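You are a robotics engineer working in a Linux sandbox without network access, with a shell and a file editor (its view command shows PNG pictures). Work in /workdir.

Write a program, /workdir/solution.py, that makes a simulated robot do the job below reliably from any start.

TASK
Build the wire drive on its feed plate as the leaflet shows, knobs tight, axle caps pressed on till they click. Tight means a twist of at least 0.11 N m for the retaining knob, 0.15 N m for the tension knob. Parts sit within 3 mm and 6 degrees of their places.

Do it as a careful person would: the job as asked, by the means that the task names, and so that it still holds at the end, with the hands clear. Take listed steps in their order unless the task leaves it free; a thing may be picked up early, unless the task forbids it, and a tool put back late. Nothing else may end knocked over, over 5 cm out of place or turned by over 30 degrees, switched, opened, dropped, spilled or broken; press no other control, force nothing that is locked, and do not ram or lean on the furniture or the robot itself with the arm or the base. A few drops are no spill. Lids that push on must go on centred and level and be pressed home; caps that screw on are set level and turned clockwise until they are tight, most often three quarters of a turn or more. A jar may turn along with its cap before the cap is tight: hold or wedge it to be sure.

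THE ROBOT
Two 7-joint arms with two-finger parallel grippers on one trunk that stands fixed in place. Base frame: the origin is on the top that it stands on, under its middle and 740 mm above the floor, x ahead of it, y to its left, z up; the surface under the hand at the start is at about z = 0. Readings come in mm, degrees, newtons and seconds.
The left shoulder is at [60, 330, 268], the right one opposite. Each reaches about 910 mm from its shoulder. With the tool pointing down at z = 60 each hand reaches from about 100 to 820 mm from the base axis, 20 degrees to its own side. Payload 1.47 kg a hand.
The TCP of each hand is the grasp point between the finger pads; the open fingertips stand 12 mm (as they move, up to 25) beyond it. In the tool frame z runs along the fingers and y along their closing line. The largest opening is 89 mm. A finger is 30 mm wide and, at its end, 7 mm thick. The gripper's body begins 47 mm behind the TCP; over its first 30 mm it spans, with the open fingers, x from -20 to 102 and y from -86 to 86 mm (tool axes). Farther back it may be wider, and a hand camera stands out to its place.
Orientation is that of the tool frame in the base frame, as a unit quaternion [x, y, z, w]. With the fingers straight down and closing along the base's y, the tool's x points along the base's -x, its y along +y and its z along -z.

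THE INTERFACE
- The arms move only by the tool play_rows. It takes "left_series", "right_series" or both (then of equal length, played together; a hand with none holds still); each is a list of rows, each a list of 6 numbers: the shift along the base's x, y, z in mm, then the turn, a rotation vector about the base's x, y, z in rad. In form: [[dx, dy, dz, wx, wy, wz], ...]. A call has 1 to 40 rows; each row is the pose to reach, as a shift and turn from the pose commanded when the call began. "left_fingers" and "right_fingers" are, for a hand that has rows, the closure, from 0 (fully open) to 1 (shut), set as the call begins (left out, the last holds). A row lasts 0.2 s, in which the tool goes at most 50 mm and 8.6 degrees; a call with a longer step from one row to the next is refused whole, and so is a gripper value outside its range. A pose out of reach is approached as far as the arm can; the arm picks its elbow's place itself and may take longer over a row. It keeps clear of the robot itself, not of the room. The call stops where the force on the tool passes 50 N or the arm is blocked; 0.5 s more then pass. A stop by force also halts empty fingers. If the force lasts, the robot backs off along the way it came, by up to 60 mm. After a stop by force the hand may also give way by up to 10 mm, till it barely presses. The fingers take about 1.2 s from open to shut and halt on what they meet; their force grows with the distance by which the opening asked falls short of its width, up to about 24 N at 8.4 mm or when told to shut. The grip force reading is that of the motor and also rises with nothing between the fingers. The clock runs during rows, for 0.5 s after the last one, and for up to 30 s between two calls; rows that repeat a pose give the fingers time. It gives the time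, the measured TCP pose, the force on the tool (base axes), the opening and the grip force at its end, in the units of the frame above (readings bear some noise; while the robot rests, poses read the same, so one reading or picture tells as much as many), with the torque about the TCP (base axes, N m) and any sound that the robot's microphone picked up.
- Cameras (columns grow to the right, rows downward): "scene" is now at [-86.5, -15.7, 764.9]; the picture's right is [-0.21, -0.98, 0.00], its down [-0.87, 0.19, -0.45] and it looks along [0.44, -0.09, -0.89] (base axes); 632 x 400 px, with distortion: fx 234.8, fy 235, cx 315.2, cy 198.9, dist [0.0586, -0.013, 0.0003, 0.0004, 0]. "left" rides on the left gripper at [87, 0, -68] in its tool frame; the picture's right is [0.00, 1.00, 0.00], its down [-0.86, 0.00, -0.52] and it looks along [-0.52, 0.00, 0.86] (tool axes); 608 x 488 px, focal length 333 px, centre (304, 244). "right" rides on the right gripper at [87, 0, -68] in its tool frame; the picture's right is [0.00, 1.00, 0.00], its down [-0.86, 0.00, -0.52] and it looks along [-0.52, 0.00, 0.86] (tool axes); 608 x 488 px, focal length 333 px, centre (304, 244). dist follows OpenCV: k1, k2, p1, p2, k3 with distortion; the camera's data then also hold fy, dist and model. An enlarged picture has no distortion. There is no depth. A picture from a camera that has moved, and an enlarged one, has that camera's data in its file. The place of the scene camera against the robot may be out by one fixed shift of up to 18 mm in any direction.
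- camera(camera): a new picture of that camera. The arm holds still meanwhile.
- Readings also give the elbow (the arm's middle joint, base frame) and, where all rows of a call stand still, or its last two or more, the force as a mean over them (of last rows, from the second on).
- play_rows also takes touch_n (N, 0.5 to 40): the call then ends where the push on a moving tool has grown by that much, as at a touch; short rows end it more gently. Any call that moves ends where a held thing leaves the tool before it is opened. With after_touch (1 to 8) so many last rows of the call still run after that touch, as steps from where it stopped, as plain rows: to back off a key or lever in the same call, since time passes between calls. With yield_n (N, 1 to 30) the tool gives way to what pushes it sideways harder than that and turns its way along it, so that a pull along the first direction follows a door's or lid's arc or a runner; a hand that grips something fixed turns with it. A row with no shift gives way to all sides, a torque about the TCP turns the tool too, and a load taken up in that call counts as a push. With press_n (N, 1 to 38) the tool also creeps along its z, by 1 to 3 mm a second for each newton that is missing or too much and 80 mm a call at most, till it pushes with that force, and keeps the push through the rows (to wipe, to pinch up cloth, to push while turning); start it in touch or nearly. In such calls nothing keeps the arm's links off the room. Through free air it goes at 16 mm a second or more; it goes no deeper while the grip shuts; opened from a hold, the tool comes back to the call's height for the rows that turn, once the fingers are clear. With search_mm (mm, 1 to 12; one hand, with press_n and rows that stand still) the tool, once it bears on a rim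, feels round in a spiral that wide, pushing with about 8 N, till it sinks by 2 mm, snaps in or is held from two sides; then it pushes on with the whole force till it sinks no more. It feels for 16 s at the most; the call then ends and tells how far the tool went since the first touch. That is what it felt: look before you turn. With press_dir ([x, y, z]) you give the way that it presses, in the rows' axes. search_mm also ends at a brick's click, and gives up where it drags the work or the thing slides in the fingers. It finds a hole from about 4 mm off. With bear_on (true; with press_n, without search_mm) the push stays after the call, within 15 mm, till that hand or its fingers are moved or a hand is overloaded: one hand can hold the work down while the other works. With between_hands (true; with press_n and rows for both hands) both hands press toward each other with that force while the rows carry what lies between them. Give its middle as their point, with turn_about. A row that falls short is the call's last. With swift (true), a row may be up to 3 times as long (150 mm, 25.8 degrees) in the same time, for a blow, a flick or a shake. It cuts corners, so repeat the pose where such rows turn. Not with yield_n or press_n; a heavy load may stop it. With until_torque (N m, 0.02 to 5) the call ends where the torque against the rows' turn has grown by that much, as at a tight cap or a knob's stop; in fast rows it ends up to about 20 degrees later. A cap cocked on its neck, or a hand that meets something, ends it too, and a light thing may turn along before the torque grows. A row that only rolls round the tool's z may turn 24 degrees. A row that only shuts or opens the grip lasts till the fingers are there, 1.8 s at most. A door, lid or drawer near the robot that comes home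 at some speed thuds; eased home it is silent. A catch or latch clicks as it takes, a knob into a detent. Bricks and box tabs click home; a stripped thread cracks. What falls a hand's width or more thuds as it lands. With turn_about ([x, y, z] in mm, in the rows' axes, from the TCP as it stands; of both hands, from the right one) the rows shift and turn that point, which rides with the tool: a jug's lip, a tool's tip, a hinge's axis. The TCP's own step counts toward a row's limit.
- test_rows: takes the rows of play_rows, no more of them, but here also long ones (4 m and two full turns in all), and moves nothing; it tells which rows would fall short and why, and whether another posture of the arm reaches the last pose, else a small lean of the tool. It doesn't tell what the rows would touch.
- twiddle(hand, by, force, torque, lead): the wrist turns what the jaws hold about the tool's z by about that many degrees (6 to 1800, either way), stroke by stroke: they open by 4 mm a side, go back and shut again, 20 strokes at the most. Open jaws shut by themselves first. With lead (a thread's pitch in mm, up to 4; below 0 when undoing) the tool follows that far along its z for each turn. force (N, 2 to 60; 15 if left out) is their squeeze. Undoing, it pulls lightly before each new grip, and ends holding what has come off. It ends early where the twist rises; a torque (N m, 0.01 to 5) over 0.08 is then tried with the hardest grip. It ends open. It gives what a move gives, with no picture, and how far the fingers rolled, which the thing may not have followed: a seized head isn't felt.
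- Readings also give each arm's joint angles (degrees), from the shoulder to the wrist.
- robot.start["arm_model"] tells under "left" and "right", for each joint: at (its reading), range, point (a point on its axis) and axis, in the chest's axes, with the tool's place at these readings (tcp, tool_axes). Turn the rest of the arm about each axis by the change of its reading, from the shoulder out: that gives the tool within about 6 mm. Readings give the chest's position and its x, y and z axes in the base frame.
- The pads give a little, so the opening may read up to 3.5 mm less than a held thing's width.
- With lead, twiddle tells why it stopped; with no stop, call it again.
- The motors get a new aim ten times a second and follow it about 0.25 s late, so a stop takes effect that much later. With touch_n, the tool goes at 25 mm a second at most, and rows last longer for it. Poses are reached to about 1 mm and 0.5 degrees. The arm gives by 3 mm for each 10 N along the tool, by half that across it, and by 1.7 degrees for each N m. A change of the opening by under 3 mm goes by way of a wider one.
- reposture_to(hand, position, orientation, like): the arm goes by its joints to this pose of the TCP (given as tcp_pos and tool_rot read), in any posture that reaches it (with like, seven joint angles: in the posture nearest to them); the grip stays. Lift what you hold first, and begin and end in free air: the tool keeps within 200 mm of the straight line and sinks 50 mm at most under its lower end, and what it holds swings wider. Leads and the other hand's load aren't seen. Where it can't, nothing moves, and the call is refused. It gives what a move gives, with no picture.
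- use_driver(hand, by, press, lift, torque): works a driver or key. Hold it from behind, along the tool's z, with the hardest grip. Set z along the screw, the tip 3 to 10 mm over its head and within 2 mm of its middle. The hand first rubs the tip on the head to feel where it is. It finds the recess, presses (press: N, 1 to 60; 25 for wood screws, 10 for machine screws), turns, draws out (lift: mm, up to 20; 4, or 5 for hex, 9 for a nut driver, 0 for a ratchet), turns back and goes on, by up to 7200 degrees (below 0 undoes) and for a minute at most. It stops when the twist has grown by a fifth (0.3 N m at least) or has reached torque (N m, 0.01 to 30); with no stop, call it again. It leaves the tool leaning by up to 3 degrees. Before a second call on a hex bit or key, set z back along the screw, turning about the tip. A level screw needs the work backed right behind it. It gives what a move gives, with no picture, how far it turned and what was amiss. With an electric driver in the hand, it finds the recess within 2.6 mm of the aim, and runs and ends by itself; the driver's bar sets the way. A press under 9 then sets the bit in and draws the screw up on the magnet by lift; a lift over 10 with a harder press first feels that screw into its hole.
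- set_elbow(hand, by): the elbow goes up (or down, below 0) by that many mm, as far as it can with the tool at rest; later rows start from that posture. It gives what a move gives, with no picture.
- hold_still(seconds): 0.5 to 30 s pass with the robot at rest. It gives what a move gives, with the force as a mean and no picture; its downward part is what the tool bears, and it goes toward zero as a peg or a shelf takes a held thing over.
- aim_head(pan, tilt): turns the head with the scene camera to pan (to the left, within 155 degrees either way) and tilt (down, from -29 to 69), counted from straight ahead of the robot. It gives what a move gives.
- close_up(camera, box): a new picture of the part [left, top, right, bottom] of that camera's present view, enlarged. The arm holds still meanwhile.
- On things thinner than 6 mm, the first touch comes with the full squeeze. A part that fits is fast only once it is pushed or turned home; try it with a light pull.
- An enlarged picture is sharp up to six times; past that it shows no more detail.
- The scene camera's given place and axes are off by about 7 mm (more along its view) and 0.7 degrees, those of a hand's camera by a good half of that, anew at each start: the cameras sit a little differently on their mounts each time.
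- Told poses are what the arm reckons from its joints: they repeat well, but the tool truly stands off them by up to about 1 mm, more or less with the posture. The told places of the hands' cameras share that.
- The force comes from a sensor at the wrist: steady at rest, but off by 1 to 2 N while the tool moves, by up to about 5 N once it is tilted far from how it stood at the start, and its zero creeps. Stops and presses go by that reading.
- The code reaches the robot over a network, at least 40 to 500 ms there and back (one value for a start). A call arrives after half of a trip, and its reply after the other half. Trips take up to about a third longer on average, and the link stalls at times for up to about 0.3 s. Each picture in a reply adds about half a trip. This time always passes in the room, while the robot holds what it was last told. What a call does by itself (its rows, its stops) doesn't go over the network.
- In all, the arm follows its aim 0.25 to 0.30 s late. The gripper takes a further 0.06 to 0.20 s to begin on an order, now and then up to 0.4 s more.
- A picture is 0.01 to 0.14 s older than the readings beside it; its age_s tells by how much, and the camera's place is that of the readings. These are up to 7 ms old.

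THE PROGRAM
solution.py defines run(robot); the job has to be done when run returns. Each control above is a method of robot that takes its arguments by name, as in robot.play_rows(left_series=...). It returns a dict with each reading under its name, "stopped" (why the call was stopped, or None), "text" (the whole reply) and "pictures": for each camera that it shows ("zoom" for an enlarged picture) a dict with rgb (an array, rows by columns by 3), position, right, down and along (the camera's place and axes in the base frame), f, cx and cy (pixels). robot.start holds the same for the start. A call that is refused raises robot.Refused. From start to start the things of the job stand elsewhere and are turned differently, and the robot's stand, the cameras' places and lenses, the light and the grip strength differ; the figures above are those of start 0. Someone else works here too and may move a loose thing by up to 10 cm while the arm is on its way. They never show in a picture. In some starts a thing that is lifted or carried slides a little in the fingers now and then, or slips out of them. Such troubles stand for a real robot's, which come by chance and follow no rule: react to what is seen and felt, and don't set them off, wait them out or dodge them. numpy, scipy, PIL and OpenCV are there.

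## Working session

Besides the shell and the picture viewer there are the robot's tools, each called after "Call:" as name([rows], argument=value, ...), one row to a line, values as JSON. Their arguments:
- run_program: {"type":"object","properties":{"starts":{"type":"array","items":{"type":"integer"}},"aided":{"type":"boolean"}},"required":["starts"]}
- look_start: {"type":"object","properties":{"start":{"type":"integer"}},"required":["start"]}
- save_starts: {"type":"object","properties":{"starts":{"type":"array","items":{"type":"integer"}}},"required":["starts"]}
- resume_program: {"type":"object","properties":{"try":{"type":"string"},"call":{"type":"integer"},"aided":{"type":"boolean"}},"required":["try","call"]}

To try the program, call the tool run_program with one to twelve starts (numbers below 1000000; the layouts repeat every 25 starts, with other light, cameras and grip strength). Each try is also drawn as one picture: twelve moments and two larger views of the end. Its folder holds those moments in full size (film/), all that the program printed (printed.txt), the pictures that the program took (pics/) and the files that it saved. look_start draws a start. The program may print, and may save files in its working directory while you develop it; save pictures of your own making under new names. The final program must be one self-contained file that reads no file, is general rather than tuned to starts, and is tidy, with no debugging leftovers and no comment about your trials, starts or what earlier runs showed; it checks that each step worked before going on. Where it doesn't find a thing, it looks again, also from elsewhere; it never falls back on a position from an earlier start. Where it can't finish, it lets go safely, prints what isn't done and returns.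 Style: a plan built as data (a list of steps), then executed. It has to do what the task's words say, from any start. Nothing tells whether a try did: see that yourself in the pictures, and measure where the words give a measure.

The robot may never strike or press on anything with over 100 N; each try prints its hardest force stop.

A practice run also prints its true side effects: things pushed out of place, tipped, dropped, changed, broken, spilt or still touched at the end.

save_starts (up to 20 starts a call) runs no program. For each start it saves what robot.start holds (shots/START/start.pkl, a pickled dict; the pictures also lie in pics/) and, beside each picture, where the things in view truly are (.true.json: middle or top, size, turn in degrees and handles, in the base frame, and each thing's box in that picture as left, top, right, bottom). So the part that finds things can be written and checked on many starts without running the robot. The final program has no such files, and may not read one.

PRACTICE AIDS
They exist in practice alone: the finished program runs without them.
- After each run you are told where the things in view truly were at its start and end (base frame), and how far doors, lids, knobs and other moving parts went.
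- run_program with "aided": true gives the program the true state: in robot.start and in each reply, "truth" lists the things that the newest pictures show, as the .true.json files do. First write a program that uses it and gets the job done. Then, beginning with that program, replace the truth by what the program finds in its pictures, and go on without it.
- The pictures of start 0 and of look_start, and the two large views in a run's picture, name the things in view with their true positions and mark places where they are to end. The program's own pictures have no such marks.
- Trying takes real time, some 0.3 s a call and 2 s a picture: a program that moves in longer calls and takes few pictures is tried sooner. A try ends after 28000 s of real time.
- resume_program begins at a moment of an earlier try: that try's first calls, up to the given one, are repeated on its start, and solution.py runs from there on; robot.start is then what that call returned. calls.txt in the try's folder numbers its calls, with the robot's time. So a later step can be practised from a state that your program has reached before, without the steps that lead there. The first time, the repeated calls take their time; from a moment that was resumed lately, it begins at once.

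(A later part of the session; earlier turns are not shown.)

```bash
cd /workdir && sed -n 300,352p src/60_job.py; cat src/45_grips.py src/50_plan.py
```

```text
    # -------- picking up and putting down

    def locate(self, view, part, doubt, radius, least):
        """Brings the pose of a loose part up to date; that of a fallen one is only checked."""
        kind, solids = part.kind, self.solids(part)
        if not part.upright:
            fit, share = fit_outline([Outline(view, kind.whole, solids)], kind, part.pose, 2, 0.5)
            log('   CHECK', (fit.middle - part.middle)[:2], round(wrap(yaw_of(fit.pose) - yaw_of(part.pose)), 1), round(share, 2))
            if share < least - 0.1 or np.linalg.norm(fit.middle - part.middle) > radius + 1:
                raise Missing(part)
            return
        pose, share = measure(view, kind.edges, part.pose, lying_flat(kind, doubt), solids, radius,
                              (-6, -3, 0, 3, 6) if kind.period and doubt > 1 else (0,))
        if share < least or colour_share(view, kind, pose, solids) < 0.3:
            raise Missing(part)
        part.pose = pose

    def pick(self, arm, part, grip, tool):
        kind, hold = part.kind, grip.tool
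        part.pose = tool @ np.linalg.inv(hold)
        clear = kind.height - apply(hold, (0, 0, fingertip(grip.width)))[2] + 16 * np.sin(np.radians(abs(grip.lean)))
        with arm.bound_for(tool):
            self.travel(arm, hovering(tool), grip.opening)
            self.locate(arm.look(), part, 2, 8, 0.35)
            arm.move(drawn_back(part.pose @ hold, clear + 28), step=20)
            self.locate(arm.look_at(part.marks, 6), part, 1, 3, 0.5)
            if not np.isfinite(crowding([part.pose @ hold], grip.opening, self.solids(part), 0.5)[0]):
                raise Setback(f"the {kind.name} has less room round it than it seemed")
            arm.move(drawn_back(part.pose @ hold, clear + 4), step=10)
            if grip.gap < WIDE_GAP:
                arm.move(drawn_back(part.pose @ hold, clear + 2))
            if arm.feel(part.pose @ hold, 5):
                raise Obstructed(f"the fingers met something beside the {kind.name}")
        arm.set_fingers(0)
        load = Load(arm, part, grip, np.linalg.inv(arm.pose) @ part.pose)
        if not load.gripped:
            raise Missing(part)
        self.loose.remove(part)
        self.load = load
        load.held[1, 3] = np.linalg.inv(hold)[1, 3]
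        if part.upright:
            pose, _ = measure(arm.look_at(part.marks, 4), kind.edges, load.pose, lying_flat(kind, 1),
                              placed(kind.solids, load.pose))
            load.held = np.linalg.inv(arm.pose) @ pose
        self.lift(load)

    def lift(self, load):
        """Lifts a part off the bench; one that stands under the plate's rim is drawn out first."""
        arm, around = load.arm, self.solids() + [UNDER_PLATE.at(self.plate)]
        skin = np.vstack([solid.skin(4.0) for solid in placed(load.part.kind.solids, load.pose)])
        if distance(around[-1:], skin).min() < 3:
            shifts = [flat(0, 0, 1.5, angle) @ (length, 0, 0, 1)


# ---------------------------------------------------------------- ways to hold a part

@dataclass(eq=False)
class Grip:
    """The tool's pose in a part's frame, the part's width between the fingers, and how poor a hold that is."""
    tool: np.ndarray
    width: float
    lean: float
    gap: float             # between each finger and the part as the hand comes down
    cost: float
    firm: bool = False     # good for fitting the part, not only for shifting it on the bench
    turned: object = None  # for a fallen part, the tool's pose as it sets the part down in its next lie

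    @property
    def opening(self):
        return self.width + 2 * self.gap


WIDE_GAP, NARROW_GAP, RELEASE_GAP = 4.0, 2.2, 1.7
STEEPEST_LEAN = 60
LEANS = (0, -7, 7, -14, 14, -20, 20, -26, 26, -33, 33, 45, STEEPEST_LEAN)      # above 0 the camera goes up


def grips(width, place, depth, yaws=(0,), slides=(0, -5, 5, -9, 9, -13), cost=0.0, firm=True):
    """Holds with the fingertips at `place`, `depth` below the top of the faces that they squeeze, or higher up."""
    found = []
    for yaw, slide, lean, rise, gap in itertools.product(yaws, slides, LEANS, (0, depth - 6), (WIDE_GAP, NARROW_GAP)):
        lift = rise + (16 + slide) * np.sin(np.radians(abs(lean)))
        if lift < depth - 3.5 and (abs(slide) < 10 or abs(lean) >= 20):
            tool = (raised(flat(*place, yaw), lift) @ turn("y", lean) @ DOWN
                    @ frame((slide if lean < 0 else -slide, 0, -fingertip(width))))
            poorness = cost + min(abs(slide) / 9, 1) ** 2 + abs(lean) / 12 + lift / depth + 3 * (gap < WIDE_GAP)
            found.append(Grip(tool, width, lean, gap, poorness, firm and not lean and not rise))
    return found


GUIDE_GRIPS = (grips(12, (0, 0, 17), 19, (0, 180)) + grips(16, (0, 0, 24), 12, (90, 270), cost=1)
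               + grips(12, (0, 0, 3), 33, (0, 180), slides=(0, 5, 9, 13), cost=1))
GRIPS = {LEVER: (grips(20, (19, 0, 2), 8, (0, 180), slides=(0, -5, 5))
                 + [grip for x in (3, -12, -26, 32)
                    for grip in grips(20, (x, 0, 2), 8, (0, 180), slides=(0, -9), cost=1)]
                 + grips(10, (31.1, 0, 14), 20, range(0, 360, 30), slides=(0, -8, 8), cost=6, firm=False)),
         INLET: GUIDE_GRIPS,
         CENTRE: GUIDE_GRIPS,
         OUTLET: GUIDE_GRIPS,
         GEAR: grips(39, (0, 0, 2), 8),
         PINION: grips(18, (0, 0, 13), 12),
         DRIVE_ROLLER: grips(40, (0, 0, 3), 13),
         PRESSURE_ROLLER: grips(40, (0, 0, 7.5), 8.5) + grips(40, (0, 0, 3), 13, cost=0.5),
         CAP: grips(18, (0, 0, 3), 11),
         RETAINING_KNOB: grips(27, (0, 0, 5), 11) + grips(27, (0, 0, 2), 14, slides=(0, -5, 5), cost=1),
         TENSION_KNOB: grips(24, (0, 0, 28), 12),
         GUARD: ([grip for x in (-31, 31) for grip in grips(20, (x, 0, 12), 18, (0, 180), slides=(0,))]
                 + [grip for x in (-38, 38) for grip in grips(20, (x, 0, 12), 18, (0, 180), slides=(0,), cost=1.5)])}


def pinches(lie, yaw, lean):
    """Holds on two opposite sides of a fallen part, for a tool that is turned and leant like this."""
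    skin = np.vstack([solid.skin(1.5) for solid in lie.solids])
    for x, z in itertools.product(np.arange(-36, 37, 2), (2, 5, 9, 15, 24)):
        tips = turn("z", yaw) @ frame((x, 0, z + 16 * np.sin(np.radians(abs(lean))))) @ turn("y", lean) @ DOWN
        local = apply(np.linalg.inv(tips), skin)
        pressed = local[(np.abs(local[:, 0]) < 15) & (local[:, 2] < -0.5)]
        if not len(pressed):
            continue
        between = local[(np.abs(local[:, 0]) < 18) & (local[:, 2] < 2), 1]
        sides = [pressed[np.abs(pressed[:, 1] - y) < 0.1][:, ::2] for y in (between.min(), between.max())]
        width = round(np.ptp(between))
        if all(map(len, sides)) and 9 < width < FULL_OPENING - 4:
            common = np.minimum(*(side.max(0) for side in sides)) - np.maximum(*(side.min(0) for side in sides))
            if common.min() >= 0 and np.linalg.norm(common) > 5:
                tool = tips @ frame((0, (between.min() + between.max()) / 2, -fingertip(width)))
                cost = 30 / min(np.linalg.norm(common), 20) + abs(lean) / 12 + (abs(x) + z) / 20 + 3 * (width > 70)
                yield Grip(tool, width, lean, min(WIDE_GAP, (FULL_OPENING - width) / 2), cost)


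@functools.cache
def shifting_grips(kind):
    """The holds in which a part can be carried as it lies; for a fallen one the best and the outermost of each sort."""
    if kind in GRIPS:
        return GRIPS[kind]
    found = []
    for yaw, lean in itertools.product(range(0, kind.period or 1, 90), (0, -14, 14, -26, 26, 45)):
        if sort := sorted(pinches(kind, yaw, lean), key=lambda grip: grip.cost):
            sort = [grip for grip in sort if grip.cost < sort[0].cost + 2.5]
            found += {sort[0], *(end(sort, key=lambda grip: grip.tool[:3, 0] @ grip.tool[:3, 3]) for end in (min, max))}
    return found


@functools.cache
def turning_grips(lie):
    """The holds in which a fallen part can be turned far enough, with the fingers staying clear of the bench."""
    found, change = [], lie.tilt - lie.next_tilt
    for lean in (0, -10, -20, -30):
        angle, sort = min(change, STEEPEST_LEAN - lean), []
        points = apply(turn("y", angle), np.vstack(lie.corners))
        standing = frame((-points[:, 0].mean(), 0, -points[:, 2].min())) @ turn("y", angle)
        for grip in pinches(lie, 0, lean) if angle >= lie.least_turn else ():
            grip.turned = standing @ grip.tool
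            clearance = apply(grip.turned, [(x, 0, fingertip(grip.width)) for x in (-16, 16)])[:, 2].min()
            grip.cost += (change - angle) / 8 + max(0.0, 2 - clearance)
            sort += [grip] * bool(clearance > -1)
        found += sorted(sort, key=lambda grip: grip.cost)[:3]
    return found


def crowding(poses, opening, solids, least):
    """For each pose of the hand, a cost for coming near the solids; infinite where a gap is under `least`."""
    points, cost = spread_over(poses, hand_skin(opening)), np.zeros(len(poses))
    low, high = points.min((0, 1)), points.max((0, 1))
    for solid in solids:
        extent, middle = np.abs(solid.pose[:3, :3]) @ solid.half + 12, solid.pose[:3, 3]
        if (middle + extent > low).all() and (middle - extent < high).all():
            near = points[..., 2] < middle[2] + extent[2]
            for axis in (0, 1):
                near &= np.abs(points[..., axis] - middle[axis]) < extent[axis]
            gaps = np.full(near.shape, np.inf)
            gaps[near] = solid.distance(points[near])
            gaps = gaps.min(1)
            cost += np.where(gaps < least, np.inf, 3 * np.exp(-(np.maximum(gaps, least) - least) / 2))
    return cost


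def holds(kind, pose, grip, opening, solids, least):
    """The tool poses that give this grip on a part in this pose, each with its cost."""
    poses = [pose @ turn("z", yaw) @ grip.tool for yaw in np.arange(0, 360, kind.period or 10)]
    options = [(cost, tool) for cost, tool in zip(crowding(poses, opening, solids, least), poses) if np.isfinite(cost)]
    for rise in (8, 16, 26, 38) if grip.lean else ():
        if options:
            costs = crowding([drawn_back(tool, rise) for _, tool in options], opening, solids, least)
            options = list(itertools.compress(options, np.isfinite(costs)))
    return options


# ---------------------------------------------------------------- the plan

@dataclass(eq=False)
class Step:
    """One part to fit. Heights are above the plate."""
    picture: int           # its number in the leaflet
    kind: Kind
    seat: np.ndarray       # in the plate's frame
    entry: float           # where the part's underside first meets its pin or socket
    on_axle: bool = False  # the seat moves with the play of a lever
    click: bool = False
    torque: float = 0.0    # N m
    thread: float = 0.0    # how far above its seat it rests before it is turned

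    @property
    def name(self):
        side = {-1: " on the wire-in side", 0: "", 1: " on the torch side"}[int(np.sign(self.seat[0, 3]))]
        return f"step {self.picture}: {self.kind.name}{side}"


def pair(picture, kind, place, z, entry, **finish):
    return [Step(picture, kind, flat(side * place[0], place[1], z, 90 + 90 * side), entry, **finish)
            for side in (-1, 1)]


PLAN = [*pair(2, LEVER, PIVOT, 0, 21.8),
        Step(3, INLET, flat(-OUTER_SOCKET, WIRE_LINE, 0, 0), 10),
        Step(3, CENTRE, flat(0, WIRE_LINE, 0, 0), 10),
        Step(3, OUTLET, flat(OUTER_SOCKET, WIRE_LINE, 0, 180), 10),
        *pair(4, GEAR, SHAFT, 0, 36.2),
        Step(4, PINION, flat(*MOTOR_SHAFT, 0), 19.6),
        *pair(5, DRIVE_ROLLER, SHAFT, 10, 36.2),
        *pair(6, PRESSURE_ROLLER, AXLE, 10, 34, on_axle=True),
        *pair(7, CAP, AXLE, 27, 34, on_axle=True, click=True),
        *pair(8, RETAINING_KNOB, SHAFT, 26, 36.2, torque=0.11, thread=6.2),
        *pair(9, TENSION_KNOB, STUD, 10, 21.8, torque=0.15, thread=6.2),
        Step(10, GUARD, flat(0, GUARD_PIN[1], 0), 17.7)]
```

```bash
cd /workdir && cat src/40_arm.py
```

```text
# ---------------------------------------------------------------- the arms

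DOWN = turn("y", 180)
ROW_SHIFT, ROW_TURN, ROW_ROLL, MAX_ROWS, SETTLING_ROWS = 44.0, 7.8, 22.0, 40, 2
ROLL_LIMIT = 155.0
SHOULDER_HEIGHT, WRIST_LENGTH, WRIST_OFFSET = 268.0, 247.0, 76.0
SHORTEST_SPAN, LONGEST_SPAN = 138.0, 642.0      # from the shoulder to the wrist's bend
WRIST_ROOM = 125.0                              # what the wrist's housings need round the tool's axis
NEAREST, FARTHEST = 200.0, 670.0                # of the wrist from the shoulder's axis, for a look from above
TRAVEL_HEIGHT = 145.0                           # of the TCP of an empty hand
RELAXING_HEIGHT = 260.0
ROLL_RANGE = (30.0, 330.0)
ROUTE_MARGIN = 15.0
MAX_SLANT = 0.65
PARK = (165, 500, 330, 180, 0, 0)      # so far round that its elbow and shoulder leave the middle free


class Setback(Exception):
    """Something did not go as planned; the step may be tried again."""


class Impasse(Exception):
    """The job cannot go on."""


class Obstructed(Setback):
    """The hand did not get where it was sent."""


class OutOfReach(Obstructed):
    """The arm cannot go where it was asked to."""


class Missing(Setback):
    def __init__(self, part):
        super().__init__(f"the {part.kind.name} is not where it was")
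        self.part = part


def thinned(poses, count):
    return [poses[index] for index in np.unique(np.linspace(0, len(poses) - 1, count).round().astype(int))]


@functools.cache
def hand_skin(opening):
    solids = fingers(opening)
    return np.concatenate([solid.skin(3.5 if index % 5 < 2 else 7.0) for index, solid in enumerate(solids)]
                          + [solid.skin(14.0) for solid in HAND_BODY])


def spread_over(poses, points):
    """The points in each of the poses."""
    poses = np.asarray(poses)
    return points @ poses[:, :3, :3].transpose(0, 2, 1) + poses[:, None, :3, 3]


def drawn_back(pose, rise):
    """The tool's pose so much higher on its way down, which is along the fingers unless they lean far."""
    slant = pose[:2, 2] / pose[2, 2]
    return frame((*slant * rise / max(1.0, np.linalg.norm(slant) / MAX_SLANT), rise)) @ pose


def hovering(pose, z=TRAVEL_HEIGHT):
    return drawn_back(pose, max(0.0, z - pose[2, 3]))


def straight(start, goal, step):
    """Poses on the straight way to the goal."""
    shift = goal[:3, 3] - start[:3, 3]
    spin = Rotation.from_matrix(goal[:3, :3] @ start[:3, :3].T).as_rotvec()
    count = max(1, int(np.ceil(max(np.linalg.norm(shift) / step, np.degrees(np.linalg.norm(spin)) / ROW_TURN))))
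    return [frame(start[:3, 3] + shift * share, Rotation.from_rotvec(spin * share).as_matrix() @ start[:3, :3])
            for share in np.linspace(0, 1, count + 1)[1:]]


def wrist_of(pose):
    return pose[:2, 3] - WRIST_LENGTH * pose[:2, 2]


class Arm:
    def __init__(self, robot, side, readings):
        self.robot, self.side, self.readings = robot, side, readings
        self.sign = 1 if side == "left" else -1
        self.shoulder = SHOULDERS[side]
        self.camera = Camera()
        self.plate = None              # the plate's pose as this arm reckons it
        self.refused = []              # poses that proved out of reach
        self.sounds = []
        self.offset = np.zeros(3)      # from the TCP as it is read to the TCP as the camera's place has it

    def reading(self, name):
        return np.asarray(self.readings[f"{self.side}_{name}"], float)

    @property
    def pose(self):
        return frame(self.reading("tcp_pos") + self.offset, Rotation.from_quat(self.reading("tool_rot")).as_matrix())

    @property
    def opening(self):
        return float(self.reading("grip_width"))

    @property
    def parked(self):
        return np.linalg.norm((self.pose - self.unpolar(PARK))[:3, 3]) < 20

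    @property
    def twisted(self):
        return abs(self.reading("joint angles")[2]) > 40 or self.flipped

    @property
    def flipped(self):
        """Whether the wrist has gone over to its other side, where it soon meets its stops."""
        angles = self.reading("joint angles")
        return angles[5] < 0 or abs(angles[4]) > 100

    @property
    def clicked(self):
        """Whether a cap was heard to snap on, and not to pop off again."""
        return self.sounds[-1:] == ["snap"]

    def call(self, control, **arguments):
        try:
            reply = getattr(self.robot, control)(**arguments)
        except self.robot.Refused as refusal:
            raise OutOfReach(f"{control} was refused: {refusal}") from None
        self.readings.update(reply)
        self.sounds += re.findall("snap|pop", str(reply.get("heard", "")))
        return reply

    def polar(self, pose):
        """A pose as this arm sees it: bearing (outward), radius, height, roll of the wrist, and two leans."""
        x, y = pose[:2, 3] - self.shoulder
        bearing = np.degrees(np.arctan2(y, x))
        yaw, side_lean, lean = Rotation.from_matrix((pose @ DOWN)[:3, :3]).as_euler("ZXY", degrees=True)
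        roll = self.sign * (yaw - bearing) % 360
        return np.array([self.sign * bearing, np.hypot(x, y), pose[2, 3], roll, side_lean, lean])

    def unpolar(self, values):
        bearing, radius, z, roll, side_lean, lean = values
        return (flat(*self.shoulder, z, self.sign * bearing) @ flat(radius, 0, 0, self.sign * roll)
                @ turn("x", side_lean) @ turn("y", lean) @ DOWN)

    def span(self, pose):
        x, y, z = apply(np.linalg.inv(pose), (*self.shoulder, SHOULDER_HEIGHT))
        return np.hypot(np.hypot(x, y) - WRIST_OFFSET, z + WRIST_LENGTH)

    def strain(self, pose):
        """A cost that is low for a comfortable pose, rises near the arm's limits and is infinite beyond them."""
        own = np.linalg.norm(wrist_of(pose) - self.shoulder)
        other = np.linalg.norm(wrist_of(pose) - self.shoulder * (1, -1))
        roll = self.sign * (yaw_of(pose) - np.degrees(np.arctan2(*(pose[:2, 3] - self.shoulder)[::-1]))) % 360
        outward = pose[:2, 2] @ (wrist_of(pose) - self.shoulder) / own
        bend_height = pose[2, 3] - WRIST_LENGTH * pose[2, 2] - WRIST_OFFSET * outward
        slack = np.array([self.span(pose) - SHORTEST_SPAN, LONGEST_SPAN - max(map(self.span, (pose, hovering(pose)))),
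                          own - 155, other - 130, 2 * (roll - ROLL_RANGE[0]), 2 * (ROLL_RANGE[1] - roll),
                          2 * (bend_height - 105)])
        cost = np.inf if slack.min() < 0 else np.exp(-slack / 30) @ (2, 1, 1, 8, 1, 1, 1) + own / 1000
        for refused in self.refused:
            apart = np.linalg.norm(wrist_of(refused) - wrist_of(pose)) + abs(refused[2, 3] - pose[2, 3])
            turned = abs(wrap(yaw_of(refused) - yaw_of(pose)))
            likeness = np.exp(-(apart / 40) ** 2) * (1 + 4 * np.exp(-(turned / 45) ** 2))
            cost += np.inf if apart < 8 and turned < 15 else likeness
        return float(cost)

    @contextlib.contextmanager
    def bound_for(self, pose):
        """Notes the pose as one to shun if the hand fails to get there."""
        try:
            yield
        except Obstructed:
            self.refused.append(pose)
            raise

    def easiest(self, options):
        return min(((cost + self.strain(pose), pose) for cost, pose in options), key=lambda pair: pair[0],
                   default=(np.inf, None))

    def arc(self, start, goal):
        """Poses from start to goal that go round the shoulder and never wind the wrist past its stop."""
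        a, b = self.polar(start), self.polar(goal)
        change = b - a
        shift = np.linalg.norm([np.radians(change[0]) * max(a[1], b[1]), change[1], change[2]])
        angle = abs(change[0] + change[3]) + np.hypot(change[4], change[5])
        count = int(np.ceil(max(shift / ROW_SHIFT, angle / ROW_TURN)))
        return [self.unpolar(a + change * (index + 1) / count) for index in range(count)]

    def within_reach(self, pose):
        values = self.polar(pose)
        radius = np.linalg.norm(wrist_of(pose) - self.shoulder)
        values[1] += np.clip(radius, NEAREST, FARTHEST) - radius
        return self.unpolar(values)

    def over(self, place, height, roll, aside):
        """An upright pose so high over this place and so far from it towards the camera's side."""
        pose = self.unpolar((self.polar(frame(place) @ DOWN)[0], 0, 0, roll, 0, 0))
        pose[:3, 3] = place + aside * pose[:3, 0] + (0, 0, height)
        return self.within_reach(pose)

    def backed(self, pose, length):
        """The pose shifted towards the open space in front of the robot."""
        way = (self.unpolar((-35, 400, 0, 0, 0, 0)) - pose)[:3, 3] * (1, 1, 0)
        return frame(way * min(1.0, length / (np.linalg.norm(way) + 1e-9))) @ pose

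    @staticmethod
    def gap(poses, solids, opening):
        skin = np.concatenate([solid.skin(16.0) for solid in HAND_BODY + fingers(opening)])
        return distance(solids, spread_over(poses, skin), 60.0).min()

    def routes(self, start, goal, solids, opening):
        """Arcs that keep the hand off the solids, each with its least gap; some back into the open before they turn."""
        margin = min(ROUTE_MARGIN, self.gap([start, goal], solids, opening) - 2)
        for first, last in sorted(itertools.product((0, 70, 150), repeat=2), key=sum):
            stops = [start, self.backed(start, first), self.backed(goal, last), goal]
            path = [pose for a, b in zip(stops, stops[1:]) if not np.allclose(a, b)
                    for pose in self.arc(a, b)] or [goal]
            if (gap := self.gap(path, solids, opening)) > margin:
                yield path, gap

    def shoulder_solid(self):
        """The housing that stands out sideways from the shoulder."""
        return box(-62, 62, 0, -125 * self.sign, 195, 345).at(flat(*self.shoulder, 0, self.sign * PARK[0]))

    def relax(self):
        """Stands the hand upright, high up, with the wrist unflipped and the elbow in line with shoulder and hand."""
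        if self.pose[2, 3] < RELAXING_HEIGHT:
            with contextlib.suppress(OutOfReach):
                self.move(at_height(self.pose, RELAXING_HEIGHT))
        angles, (bearing, radius, z, roll, _, _) = self.reading("joint angles"), self.polar(self.pose)
        roll = np.clip(roll, *ROLL_RANGE)
        goal = self.within_reach(self.unpolar((bearing, radius, z, roll, 0, 0)))
        with contextlib.suppress(OutOfReach):
            self.call("reposture_to", hand=self.side, position=list(goal[:3, 3]),
                      orientation=list(Rotation.from_matrix(goal[:3, :3]).as_quat()),
                      like=[-bearing, angles[1], 0, angles[3], 0, abs(angles[5]), roll - 180])

    def rows(self, poses):
        """The poses as shifts and turns from here; a turn goes on growing past the half circle."""
        here, spin, rows = self.pose, np.zeros(3), []
        for pose in poses:
            short = Rotation.from_matrix(pose[:3, :3] @ here[:3, :3].T).as_rotvec()
            spin = min(short, short * (1 - 2 * np.pi / max(np.linalg.norm(short), 0.1)),
                       key=lambda other: np.linalg.norm(other - spin))
            rows.append([*map(float, pose[:3, 3] - here[:3, 3]), *map(float, spin)])
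        return {f"{self.side}_series": rows}

    def reaches(self, poses):
        return "fall short" not in self.robot.test_rows(**self.rows(thinned(poses, MAX_ROWS)))["text"]

    def play(self, poses, opening=None, **options):
        """Moves through the poses, and tells why it was stopped, if it was."""
        if opening is not None:
            options[f"{self.side}_fingers"] = float(np.clip(1 - opening / FULL_OPENING, 0, 1))
        return self.call("play_rows", **self.rows(poses), **options)["stopped"]

    def follow(self, path, opening=None):
        path = path + SETTLING_ROWS * path[-1:]
        for poses in np.array_split(path, -(-len(path) // MAX_ROWS)):
            if stopped := self.play(poses, opening):
                raise Obstructed(f"the {self.side} hand was stopped: {stopped}")
            if np.linalg.norm(self.pose[:3, 3] - poses[-1][:3, 3]) > 3 and "out of reach" in self.readings["text"]:
                raise OutOfReach(f"the {self.side} hand fell short")

    def move(self, goal, opening=None, step=ROW_SHIFT):
        self.follow(straight(self.pose, goal, step), opening)

    def settle(self, goal):
        """Goes to a pose close by, in several moves if the arm sticks."""
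        for _ in range(3):
            if np.linalg.norm((self.pose - goal)[:3, 3]) > 0.6:
                self.move(goal)

    def rise(self, goal):
        """Goes up to this pose or, where the arm cannot, to one as high that lies farther out in the open."""
        try:
            self.move(goal, step=22)
        except OutOfReach:
            ways_out = (straight(self.pose, self.backed(goal, length), 22) for length in (30, 60, 120))
            if not (path := next(filter(self.reaches, ways_out), None)):
                raise
            self.follow(path)
        if self.flipped:
            self.relax()

    def feel(self, goal, force, step=5.0):
        """Moves straight to the goal unless the hand meets something, and tells whether it did."""
        stopped = self.play(straight(self.pose, goal, step), touch_n=force)
        if stopped and "as much as was asked" not in stopped:
            raise Obstructed(f"the {self.side} hand was stopped: {stopped}")
        return bool(stopped)

    def search(self):
        """Feels round for the hole, then takes the push off again."""
        self.play([self.pose], press_n=10, search_mm=4, press_dir=[0, 0, -1])
        self.move(raised(self.pose, 0.5))

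    def stroke(self, place, way, opening, most=360.0):
        """Sets the fingers and rolls the upright hand about this place, clockwise for a `way` of 1. Tells how far."""
        sweep = np.clip(ROLL_LIMIT + way * self.sign * self.reading("joint angles")[6], 0, most)
        yaw, angles = yaw_of(self.pose), np.linspace(0, sweep, int(sweep // ROW_ROLL) + 2)
        if stopped := self.play([flat(*place, yaw - way * angle) @ DOWN for angle in (0, *angles)], opening):
            raise Obstructed(f"the {self.side} hand was stopped: {stopped}")
        return sweep

    def set_fingers(self, opening):
        self.play([self.pose], opening)

    def view(self, picture):
        view = View(picture, self.camera, self.opening)
        self.offset = view.tool[:3, 3] - self.reading("tcp_pos")
        return view

    def look(self):
        return self.view(self.robot.camera(camera=self.side)["pictures"][self.side])

    def look_at(self, points, border):
        """An enlarged picture of these points and `border` mm round them."""
        eye = self.pose @ CAMERA_IN_TOOL @ twist(self.camera.mount)
        local = apply(np.linalg.inv(eye), points)
        picture = self.robot.start["pictures"][self.side]
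        size = np.array(np.shape(picture["rgb"])[1::-1], float)
        pixels = (picture["cx"], picture["cy"]) + picture["f"] * local[:, :2] / local[:, 2:]
        half = (np.ptp(pixels, axis=0) / 2 + border * picture["f"] / local[:, 2].min()) / size
        half = np.clip(half.max(), 1 / 12, 1 / 2) * size
        middle = np.clip((pixels.min(0) + pixels.max(0)) / 2, half, size - half)
        reply = self.robot.close_up(camera=self.side, box=[*map(float, middle - half), *map(float, middle + half)])
        return self.view(reply["pictures"]["zoom"])
```

```bash
cd /workdir && cat src/00_head.py src/05_solids.py src/10_vision.py
```

```text
"""Builds the four-roll wire drive on its feed plate, in the order of the leaflet.

PLAN lists the steps and Job carries them out. The hand cameras are first set on the feed plate and find the parts on
the bench. Each part is then picked up, sighted above its seat, lowered by feel, tightened or pressed where the step
asks for it, and checked. A part that has been moved or has slipped is looked for again and, if need be, stood up.

Lengths are in mm and angles in degrees unless said otherwise; poses are 4 x 4 matrices in the base frame.
"""
import contextlib
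import functools
import itertools
import re
from dataclasses import dataclass, field

import cv2
import numpy as np
from scipy.optimize import least_squares
from scipy.spatial.transform import Rotation


# ---------------------------------------------------------------- poses

def frame(position=(0, 0, 0), rotation=np.eye(3)):
    pose = np.eye(4)
    pose[:3, :3], pose[:3, 3] = rotation, position
    return pose


def turn(axis, degrees):
    i, j = {"x": (1, 2), "y": (2, 0), "z": (0, 1)}[axis]
    c, s = np.cos(np.radians(degrees)), np.sin(np.radians(degrees))
    pose = np.eye(4)
    pose[i, i], pose[i, j], pose[j, i], pose[j, j] = c, -s, s, c
    return pose


def flat(x, y, z, yaw=0.0):
    """An upright pose."""
    return frame((x, y, z)) @ turn("z", yaw)


def raised(pose, height):
    return frame((0, 0, height)) @ pose


def at_height(pose, z):
    return raised(pose, z - pose[2, 3])


def twist(values):
    """A shift followed by a turn, given as a rotation vector in degrees."""
    return frame(values[:3], cv2.Rodrigues(np.radians(np.asarray(values[3:6], float)))[0])


def apply(pose, points):
    return np.asarray(points, float) @ pose[:3, :3].T + pose[:3, 3]


def yaw_of(pose):
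    return np.degrees(np.arctan2(-pose[0, 1], pose[1, 1]))


def wrap(degrees, period=360.0):
    return (degrees + period / 2) % period - period / 2


# ---------------------------------------------------------------- edges of flat faces
# An edge point is three vectors: its place, the way off its face, and the way along the edge.

def circle(radius, z, x=0.0, y=0.0, hole=False):
    angles = np.linspace(0, 2 * np.pi, int(np.clip(5 * radius, 16, 64)), endpoint=False)
    out = np.column_stack([np.cos(angles), np.sin(angles), 0 * angles])
    return np.stack([radius * out + (x, y, z), -out if hole else out, np.cross((0, 0, 1), out)], axis=1)


def line(a, b, z, pitch=1.5):
    """An edge from a to b with its face on the left."""
    a, b = np.array([*a, z], float), np.array([*b, z], float)
    length = np.linalg.norm(b - a)
    along = (b - a) / length
    places = a + np.linspace(1.2, length - 1.2, max(int(length / pitch), 3))[:, None] * along
    return np.stack(np.broadcast_arrays(places, np.cross(along, (0, 0, 1)), along), axis=1)


def rectangle(x0, x1, y0, y1, z, pitch=1.5):
    corners = [(x0, y0), (x1, y0), (x1, y1), (x0, y1), (x0, y0)]
    return np.concatenate([line(a, b, z, pitch) for a, b in zip(corners, corners[1:])])


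def moved(pose, edges):
    out = edges @ pose[:3, :3].T
    out[:, 0] += pose[:3, 3]
    return out


CAMERA_IN_TOOL = frame((86.6, 0.0, -67.66), np.array([[0, -0.8559, -0.5171], [1, 0, 0], [0, -0.5171, 0.8559]]))
MIN_EDGE_SLOPE = 3.0      # grey levels per pixel
FIELD_BORDER = 64         # pixels of padding round a direction field
EDGE_REDUNDANCY = 6.0     # neighbouring edge points share their errors


# ---------------------------------------------------------------- solids

@dataclass
class Solid:
    """A box whose upright edges may be rounded, as far as a cylinder."""
    pose: np.ndarray
    half: np.ndarray
    radius: float = 0.0

    def at(self, pose):
        return Solid(pose @ self.pose, self.half, self.radius)

    def grown(self, margin):
        return Solid(self.pose, self.half + margin, self.radius and self.radius + margin)

    def distance(self, points):
        local = np.abs((points - self.pose[:3, 3]) @ self.pose[:3, :3]) - self.half
        x, y, z = local[..., 0] + self.radius, local[..., 1] + self.radius, local[..., 2]
        side = np.hypot(np.maximum(x, 0), np.maximum(y, 0)) + np.minimum(np.maximum(x, y), 0) - self.radius
        return np.hypot(np.maximum(side, 0), np.maximum(z, 0)) + np.minimum(np.maximum(side, z), 0)

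    def skin(self, pitch):
        """Points on the surface."""
        axes = [np.linspace(-1, 1, int(np.ceil(2 * h / pitch)) + 1) for h in self.half]
        unit = np.stack(np.meshgrid(*axes), -1).reshape(-1, 3)
        unit = unit[np.abs(unit).max(1) == 1]
        if self.radius:
            flat_part = unit[:, :2]
            flat_part *= (np.abs(flat_part).max(1) / np.maximum(np.linalg.norm(flat_part, axis=1), 1e-9))[:, None]
        return apply(self.pose, unit * self.half)

    def corners(self):
        """Points whose hull is the solid."""
        angles = np.linspace(0, 2 * np.pi, 24, endpoint=False)
        rim = np.column_stack([np.cos(angles), np.sin(angles)]) if self.radius else itertools.product((-1, 1), repeat=2)
        return apply(self.pose, np.array([(x, y, z) for x, y in rim for z in (-1, 1)]) * self.half)


def box(x0, x1, y0, y1, z0, z1):
    low, high = np.array([x0, y0, z0], float), np.array([x1, y1, z1], float)
    return Solid(frame((low + high) / 2), np.abs(high - low) / 2)


def post(radius, z0, z1, x=0.0, y=0.0):
    return Solid(frame((x, y, (z0 + z1) / 2)), np.array([radius, radius, abs(z1 - z0) / 2]), radius)


def placed(solids, pose):
    return [solid.at(pose) for solid in solids]


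def distance(solids, points, limit=40.0):
    """How far each point is from the nearest solid, up to the limit."""
    points = np.asarray(points, float)
    out = np.full(points.shape[:-1], limit)
    low, high = points.reshape(-1, 3).min(0) - limit, points.reshape(-1, 3).max(0) + limit
    for solid in solids:
        extent, middle = np.abs(solid.pose[:3, :3]) @ solid.half, solid.pose[:3, 3]
        if (middle + extent > low).all() and (middle - extent < high).all():
            out = np.minimum(out, solid.distance(points))
    return out


def hidden(solids, points, eye):
    """Which points have a solid between them and the eye."""
    start, towards = np.asarray(points, float), eye - np.asarray(points, float)
    blocked = np.zeros(len(start), bool)
    first = 2.0 / np.linalg.norm(towards, axis=1)
    for solid in solids:
        origin, ray = (start - solid.pose[:3, 3]) @ solid.pose[:3, :3], towards @ solid.pose[:3, :3] + 1e-9
        bounds = np.sort([(-solid.half - origin) / ray, (solid.half - origin) / ray], axis=0)
        enter, leave = np.maximum(bounds[0].max(1), first), np.minimum(bounds[1].min(1), 0.95)
        if solid.radius:
            nearest = np.clip(-(origin * ray)[:, :2].sum(1) / (ray[:, :2] ** 2).sum(1), enter, leave)
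            enter[np.linalg.norm((origin + nearest[:, None] * ray)[:, :2], axis=1) > solid.radius] = np.inf
        blocked |= enter < leave
    return blocked


# ---------------------------------------------------------------- the gripper, in its tool frame

FULL_OPENING = 88.8


def fingertip(opening):
    """How far the fingertips stand beyond the TCP: they swing on links 55 mm long."""
    return np.sqrt(55.0 ** 2 - (opening / 2 - 8.94) ** 2) - 29.7


def fingers(opening, margin=0.0):
    tip, sections = fingertip(opening), []
    for side in (-1, 1):
        for low, high, thick, wide in ((0, 11, 7, 16), (11, 42, 14, 16), (42, 52, 22, 16),
                                       (52, 62, 37, 9), (62, 90, 58, 9)):
            outer = min(opening / 2 + thick, 86) + margin
            sections.append(box(-wide - margin, wide + margin, side * (opening / 2 - margin), side * outer,
                                tip - high, tip - low + margin))
    return sections


HAND_BODY = [box(-28, 28, -60, 60, -150, -47), box(20, 103, -26, 26, -110, -47), post(50, -260, -150)]


# ---------------------------------------------------------------- pictures

OTHER, WOOD, RED, ORANGE, YELLOW, GREEN, BLUE, LIGHT, DARK, SHADE, KNOWN = range(11)


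@dataclass
class Camera:
    """What has been learnt about a hand camera."""
    mount: np.ndarray = field(default_factory=lambda: np.zeros(6))    # its correction: shift and turn in its own axes
    wood: np.ndarray = field(default_factory=lambda: np.array([0.28, -0.37, 4.75]))    # the bench's log colour in it


def classify(image, camera):
    """Names each pixel's colour, judged against the wood of the bench."""
    red, green, blue = cv2.split(np.log(image + 8))
    tint = np.dstack([red - green, blue - green, green])
    woody = (np.abs(tint - (0.3, -0.39, 4.8)) < (0.15, 0.17, 0.8)).all(2)
    if woody.mean() > 0.08:
        camera.wood = np.median(tint[woody][::7], axis=0)
    a, b, light = cv2.split((tint - camera.wood - (-0.23, 0.31, 0)).astype(np.float32))
    strength, hue = np.hypot(a, b), np.degrees(np.arctan2(b, a))
    tests = {WOOD: np.hypot(a - 0.23, b + 0.31) < 0.14,
             RED: (np.abs(hue) < 22) & (strength > 0.4),
             ORANGE: (hue > -61) & (hue <= -22) & (strength > 0.64),
             YELLOW: ((hue > -112) & (hue <= -61)
                      & ((strength > 0.64) | ((strength > 0.2) & (light > 0.2) & (hue < -74)))),
             GREEN: (hue > -175) & (hue <= -112) & (strength > 0.3),
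             BLUE: (hue > 100) & (hue < 170) & (strength > 0.28),
             LIGHT: (strength < 0.2) & (light >= -0.05),
             DARK: (strength < 0.2) & (light < -0.05)}
    return np.select(list(tests.values()), list(tests), OTHER).astype(np.uint8)


class View:
    """A picture from a hand camera, with the fingers that stand in it."""

    def __init__(self, picture, camera, opening=FULL_OPENING):
        self.rgb = np.ascontiguousarray(np.asarray(picture["rgb"])[..., :3])
        self.smooth = cv2.GaussianBlur(self.rgb.astype(np.float32), (0, 0), 0.8)
        self.colours = classify(self.smooth, camera)
        self.f = float(picture["f"])
        self.centre = np.array([picture["cx"], picture["cy"]], float) - 0.5
        axes = np.column_stack([picture["right"], picture["down"], picture["along"]])
        self.told = frame(picture["position"], Rotation.from_matrix(axes).as_matrix())
        self.tool = self.told @ np.linalg.inv(CAMERA_IN_TOOL)
        self.fingers = placed(fingers(opening, 1.0), self.tool)
        self.camera = camera
        self.fields = {}

    def pose(self, mount=None):
        return self.told @ twist(self.camera.mount if mount is None else mount)

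    @property
    def eye(self):
        return self.pose()[:3, 3]

    def project(self, points, mount=None):
        pose = self.pose(mount)
        local = (np.asarray(points, float) - pose[:3, 3]) @ pose[:3, :3]
        return self.centre + self.f * local[..., :2] / np.maximum(local[..., 2:], 1.0)

    def on_level(self, pixels, z):
        """Where the rays through these pixels meet the height z."""
        pose = self.pose()
        rays = (np.asarray(pixels, float) - self.centre) / self.f @ pose[:3, :2].T + pose[:3, 2]
        return pose[:3, 3] + rays * ((z - pose[2, 3]) / np.minimum(rays[..., 2:], -1e-3))

    def scale(self, point):
        """Pixels per mm at this point."""
        pose = self.pose()
        return self.f / max((np.asarray(point) - pose[:3, 3]) @ pose[:3, 2], 1.0)

    def inside(self, pixels, margin=0.0):
        size = np.array(self.rgb.shape[1::-1]) - 1
        return ((pixels >= margin) & (pixels <= size - margin)).all(-1)

    def sees(self, points, solids=()):
        return self.inside(self.project(points), 3) & ~hidden(self.fingers + list(solids), points, self.eye)

    def colour_at(self, points):
        pixels = np.round(self.project(points)).astype(int)
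        inside = self.inside(pixels)
        pixels[~inside] = 0
        return np.where(inside, self.colours[pixels[..., 1], pixels[..., 0]], OTHER)

    def silhouette(self, solids):
        mask, pose = np.zeros(self.colours.shape, np.uint8), self.pose()
        for solid in solids:
            points = solid.skin(solid.radius / 2 if solid.radius else 60.0)
            points = points[(points - pose[:3, 3]) @ pose[:3, 2] > 8]
            if len(points) > 2:
                hull = cv2.convexHull(np.round(self.project(points) * 4).astype(np.int32))
                cv2.fillConvexPoly(mask, hull, 1, shift=2)
        return mask > 0

    def directions(self, shrink):
        if shrink not in self.fields:
            small = cv2.resize(self.rgb, None, fx=shrink, fy=shrink, interpolation=cv2.INTER_AREA)
            self.fields[shrink] = np.pad(direction_field(small), FIELD_BORDER)
        return self.fields[shrink]

    def sample(self, pixels, image=None):
        image = self.smooth if image is None else image
        flat = np.asarray(pixels, np.float32).reshape(-1, 2)
        padded = np.pad(flat, ((0, -len(flat) % 256 or 256), (0, 0))).reshape(-1, 256, 2)
        out = cv2.remap(image, padded, None, cv2.INTER_LINEAR, borderMode=cv2.BORDER_REPLICATE)
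        return out.reshape((-1,) + image.shape[2:])[:len(flat)].reshape(np.shape(pixels)[:-1] + image.shape[2:])


def edge_normals(view, edges, mount=None):
    """Pixels of edge points, the unit normals that lead off their face, and pixels per mm along those."""
    points = [edges[:, 0] + step for step in (0, 0.1 * edges[:, 1], 0.1 * edges[:, 2])]
    pixels, outward, along = view.project(points, mount)
    outward, along = (outward - pixels) / 0.1, along - pixels
    normals = along[:, ::-1] * [1, -1] / (np.linalg.norm(along, axis=1, keepdims=True) + 1e-9)
    scale = (normals * outward).sum(1)
    return pixels, normals * np.where(scale < 0, -1, 1)[:, None], np.abs(scale)


def match_edges(view, edges, mount, reach):
    """Walks off the face at each edge point and finds the first clear change of colour within `reach` mm."""
    pixels, normals, scale = edge_normals(view, edges, mount)
    span = np.maximum(reach * scale, 2.0)
    count = int(np.ceil(span.max())) + 2
    steps = np.arange(-count, count + 1.0)
    line = pixels[:, None] + steps[:, None] * normals[:, None]
    side = (normals[:, ::-1] * [1, -1])[:, None]
    colours = sum(view.sample(line + k * side) for k in (-1.2, 0.0, 1.2)) / 3
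    slope = np.linalg.norm(colours[:, 2:] - colours[:, :-2], axis=2) / 2
    middle, near = slope[:, 1:-1], np.abs(steps[2:-2]) <= span[:, None]
    floor = np.maximum(MIN_EDGE_SLOPE, 0.22 * (middle * near).max(1, keepdims=True))
    peaks = near & (middle >= slope[:, :-2]) & (middle > slope[:, 2:]) & (middle > floor)
    first, rows = peaks.argmax(1), np.arange(len(edges))
    a, b, c = (slope[rows, first + k] for k in range(3))
    offset = steps[2:-2][first] + np.clip(0.5 * (a - c) / np.minimum(a - 2 * b + c, -1e-6), -0.5, 0.5)
    found = peaks.any(1) & view.inside(pixels, 3)
    return pixels + offset[:, None] * normals, normals, scale, found


def fit_edges(sightings, start, spread, reaches=(2.5, 1.8, 1.2, 0.8)):
    """Adjusts parameters until model edges lie on picture edges.

    Each sighting is (view, model); model(parameters) gives (edges in the base frame, camera correction or None).
    `spread` says how far each parameter may be from `start`.
    Returns the parameters and, for each sighting, which of its edge points were confirmed.
    """
    start, spread = np.asarray(start, float), np.asarray(spread, float)
    x = start.copy()
    for reach in reaches:
        matches = [match_edges(view, *model(x), reach) for view, model in sightings]
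        scale = np.concatenate([m[2] for m in matches])
        found = np.concatenate([m[3] for m in matches])
        noise = np.maximum(0.2 * reach * scale, 0.5)

        def misses(parameters):
            out = []
            for (view, model), (pixels, normals, _, _) in zip(sightings, matches):
                edges, mount = model(parameters)
                out.append(((view.project(edges[:, 0], mount) - pixels) * normals).sum(1))
            return np.concatenate(out)

        miss = misses(x)
        slopes = np.column_stack([(misses(x + 1e-3 * d) - miss) / 1e-3 for d in np.diag(spread)])
        step = np.zeros(len(x))
        for widen in (4, 3, 2, 1.5, 1, 1, 1, 1):
            left = (miss + slopes @ step) / (widen * noise)
            weight = found / (1 + left ** 2) ** 2 / noise ** 2 / EDGE_REDUNDANCY
            step = -np.linalg.solve((slopes.T * weight) @ slopes + np.eye(len(x)),
                                    (slopes.T * weight) @ miss + (x - start) / spread)
        x = x + step * spread
    confirmed = found & (np.abs(misses(x)) < np.maximum(0.45 * scale, 0.9))
    return x, np.split(confirmed, np.cumsum([len(m[3]) for m in matches])[:-1])


def direction_field(rgb):
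    """The direction of the colour change at each pixel, as a complex number of doubled angle and length below 1."""
    image = cv2.GaussianBlur(rgb.astype(np.float32), (0, 0), 0.7)
    dx, dy = (cv2.Sobel(image, cv2.CV_32F, *d, scale=0.125) for d in ((1, 0), (0, 1)))
    xx, yy, xy = (dx * dx).sum(2), (dy * dy).sum(2), (dx * dy).sum(2)
    return ((xx - yy + 2j * xy) / (xx + yy + 60.0)).astype(np.complex64)


def search_edges(view, edges, poses, radius, resolution=1.3):
    """Slides the edges, in each of the poses, over the picture by up to `radius` mm. Gives the best and its score."""
    middle = edges[:, 0].mean(0)
    anchor = apply(poses[0], middle)
    shrink = 1 / max(1.0, np.round(2 * view.scale(anchor) / resolution) / 2)
    field = view.directions(shrink)
    reach = min(int(np.ceil(radius * view.scale(anchor) * shrink)), FIELD_BORDER)
    side = 2 * reach + 1
    best = (-1.0, poses[0])
    for pose in poses:
        pixels, normals, _ = edge_normals(view, moved(pose, edges))
        corners = np.round((pixels + 0.5) * shrink - 0.5).astype(int) - reach + FIELD_BORDER
        usable = view.inside(pixels) & (corners >= 0).all(1) & (corners + side <= field.shape[::-1]).all(1)
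        if not usable.any():
            continue
        windows = np.lib.stride_tricks.sliding_window_view(field, (side, side))[corners[usable, 1], corners[usable, 0]]
        wanted = ((normals[usable, 0] - 1j * normals[usable, 1]) ** 2).astype(np.complex64)
        scores = (wanted @ windows.reshape(len(wanted), -1)).real / max(usable.sum(), 0.6 * len(edges))
        if scores.max() > best[0]:
            row, column = divmod(scores.argmax(), side)
            here = apply(pose, middle)
            there = view.on_level(view.project(here) + (np.array([column, row]) - reach) / shrink, here[2])
            best = (float(scores.max()), frame(there - here) @ pose)
    return best[1], best[0]
```

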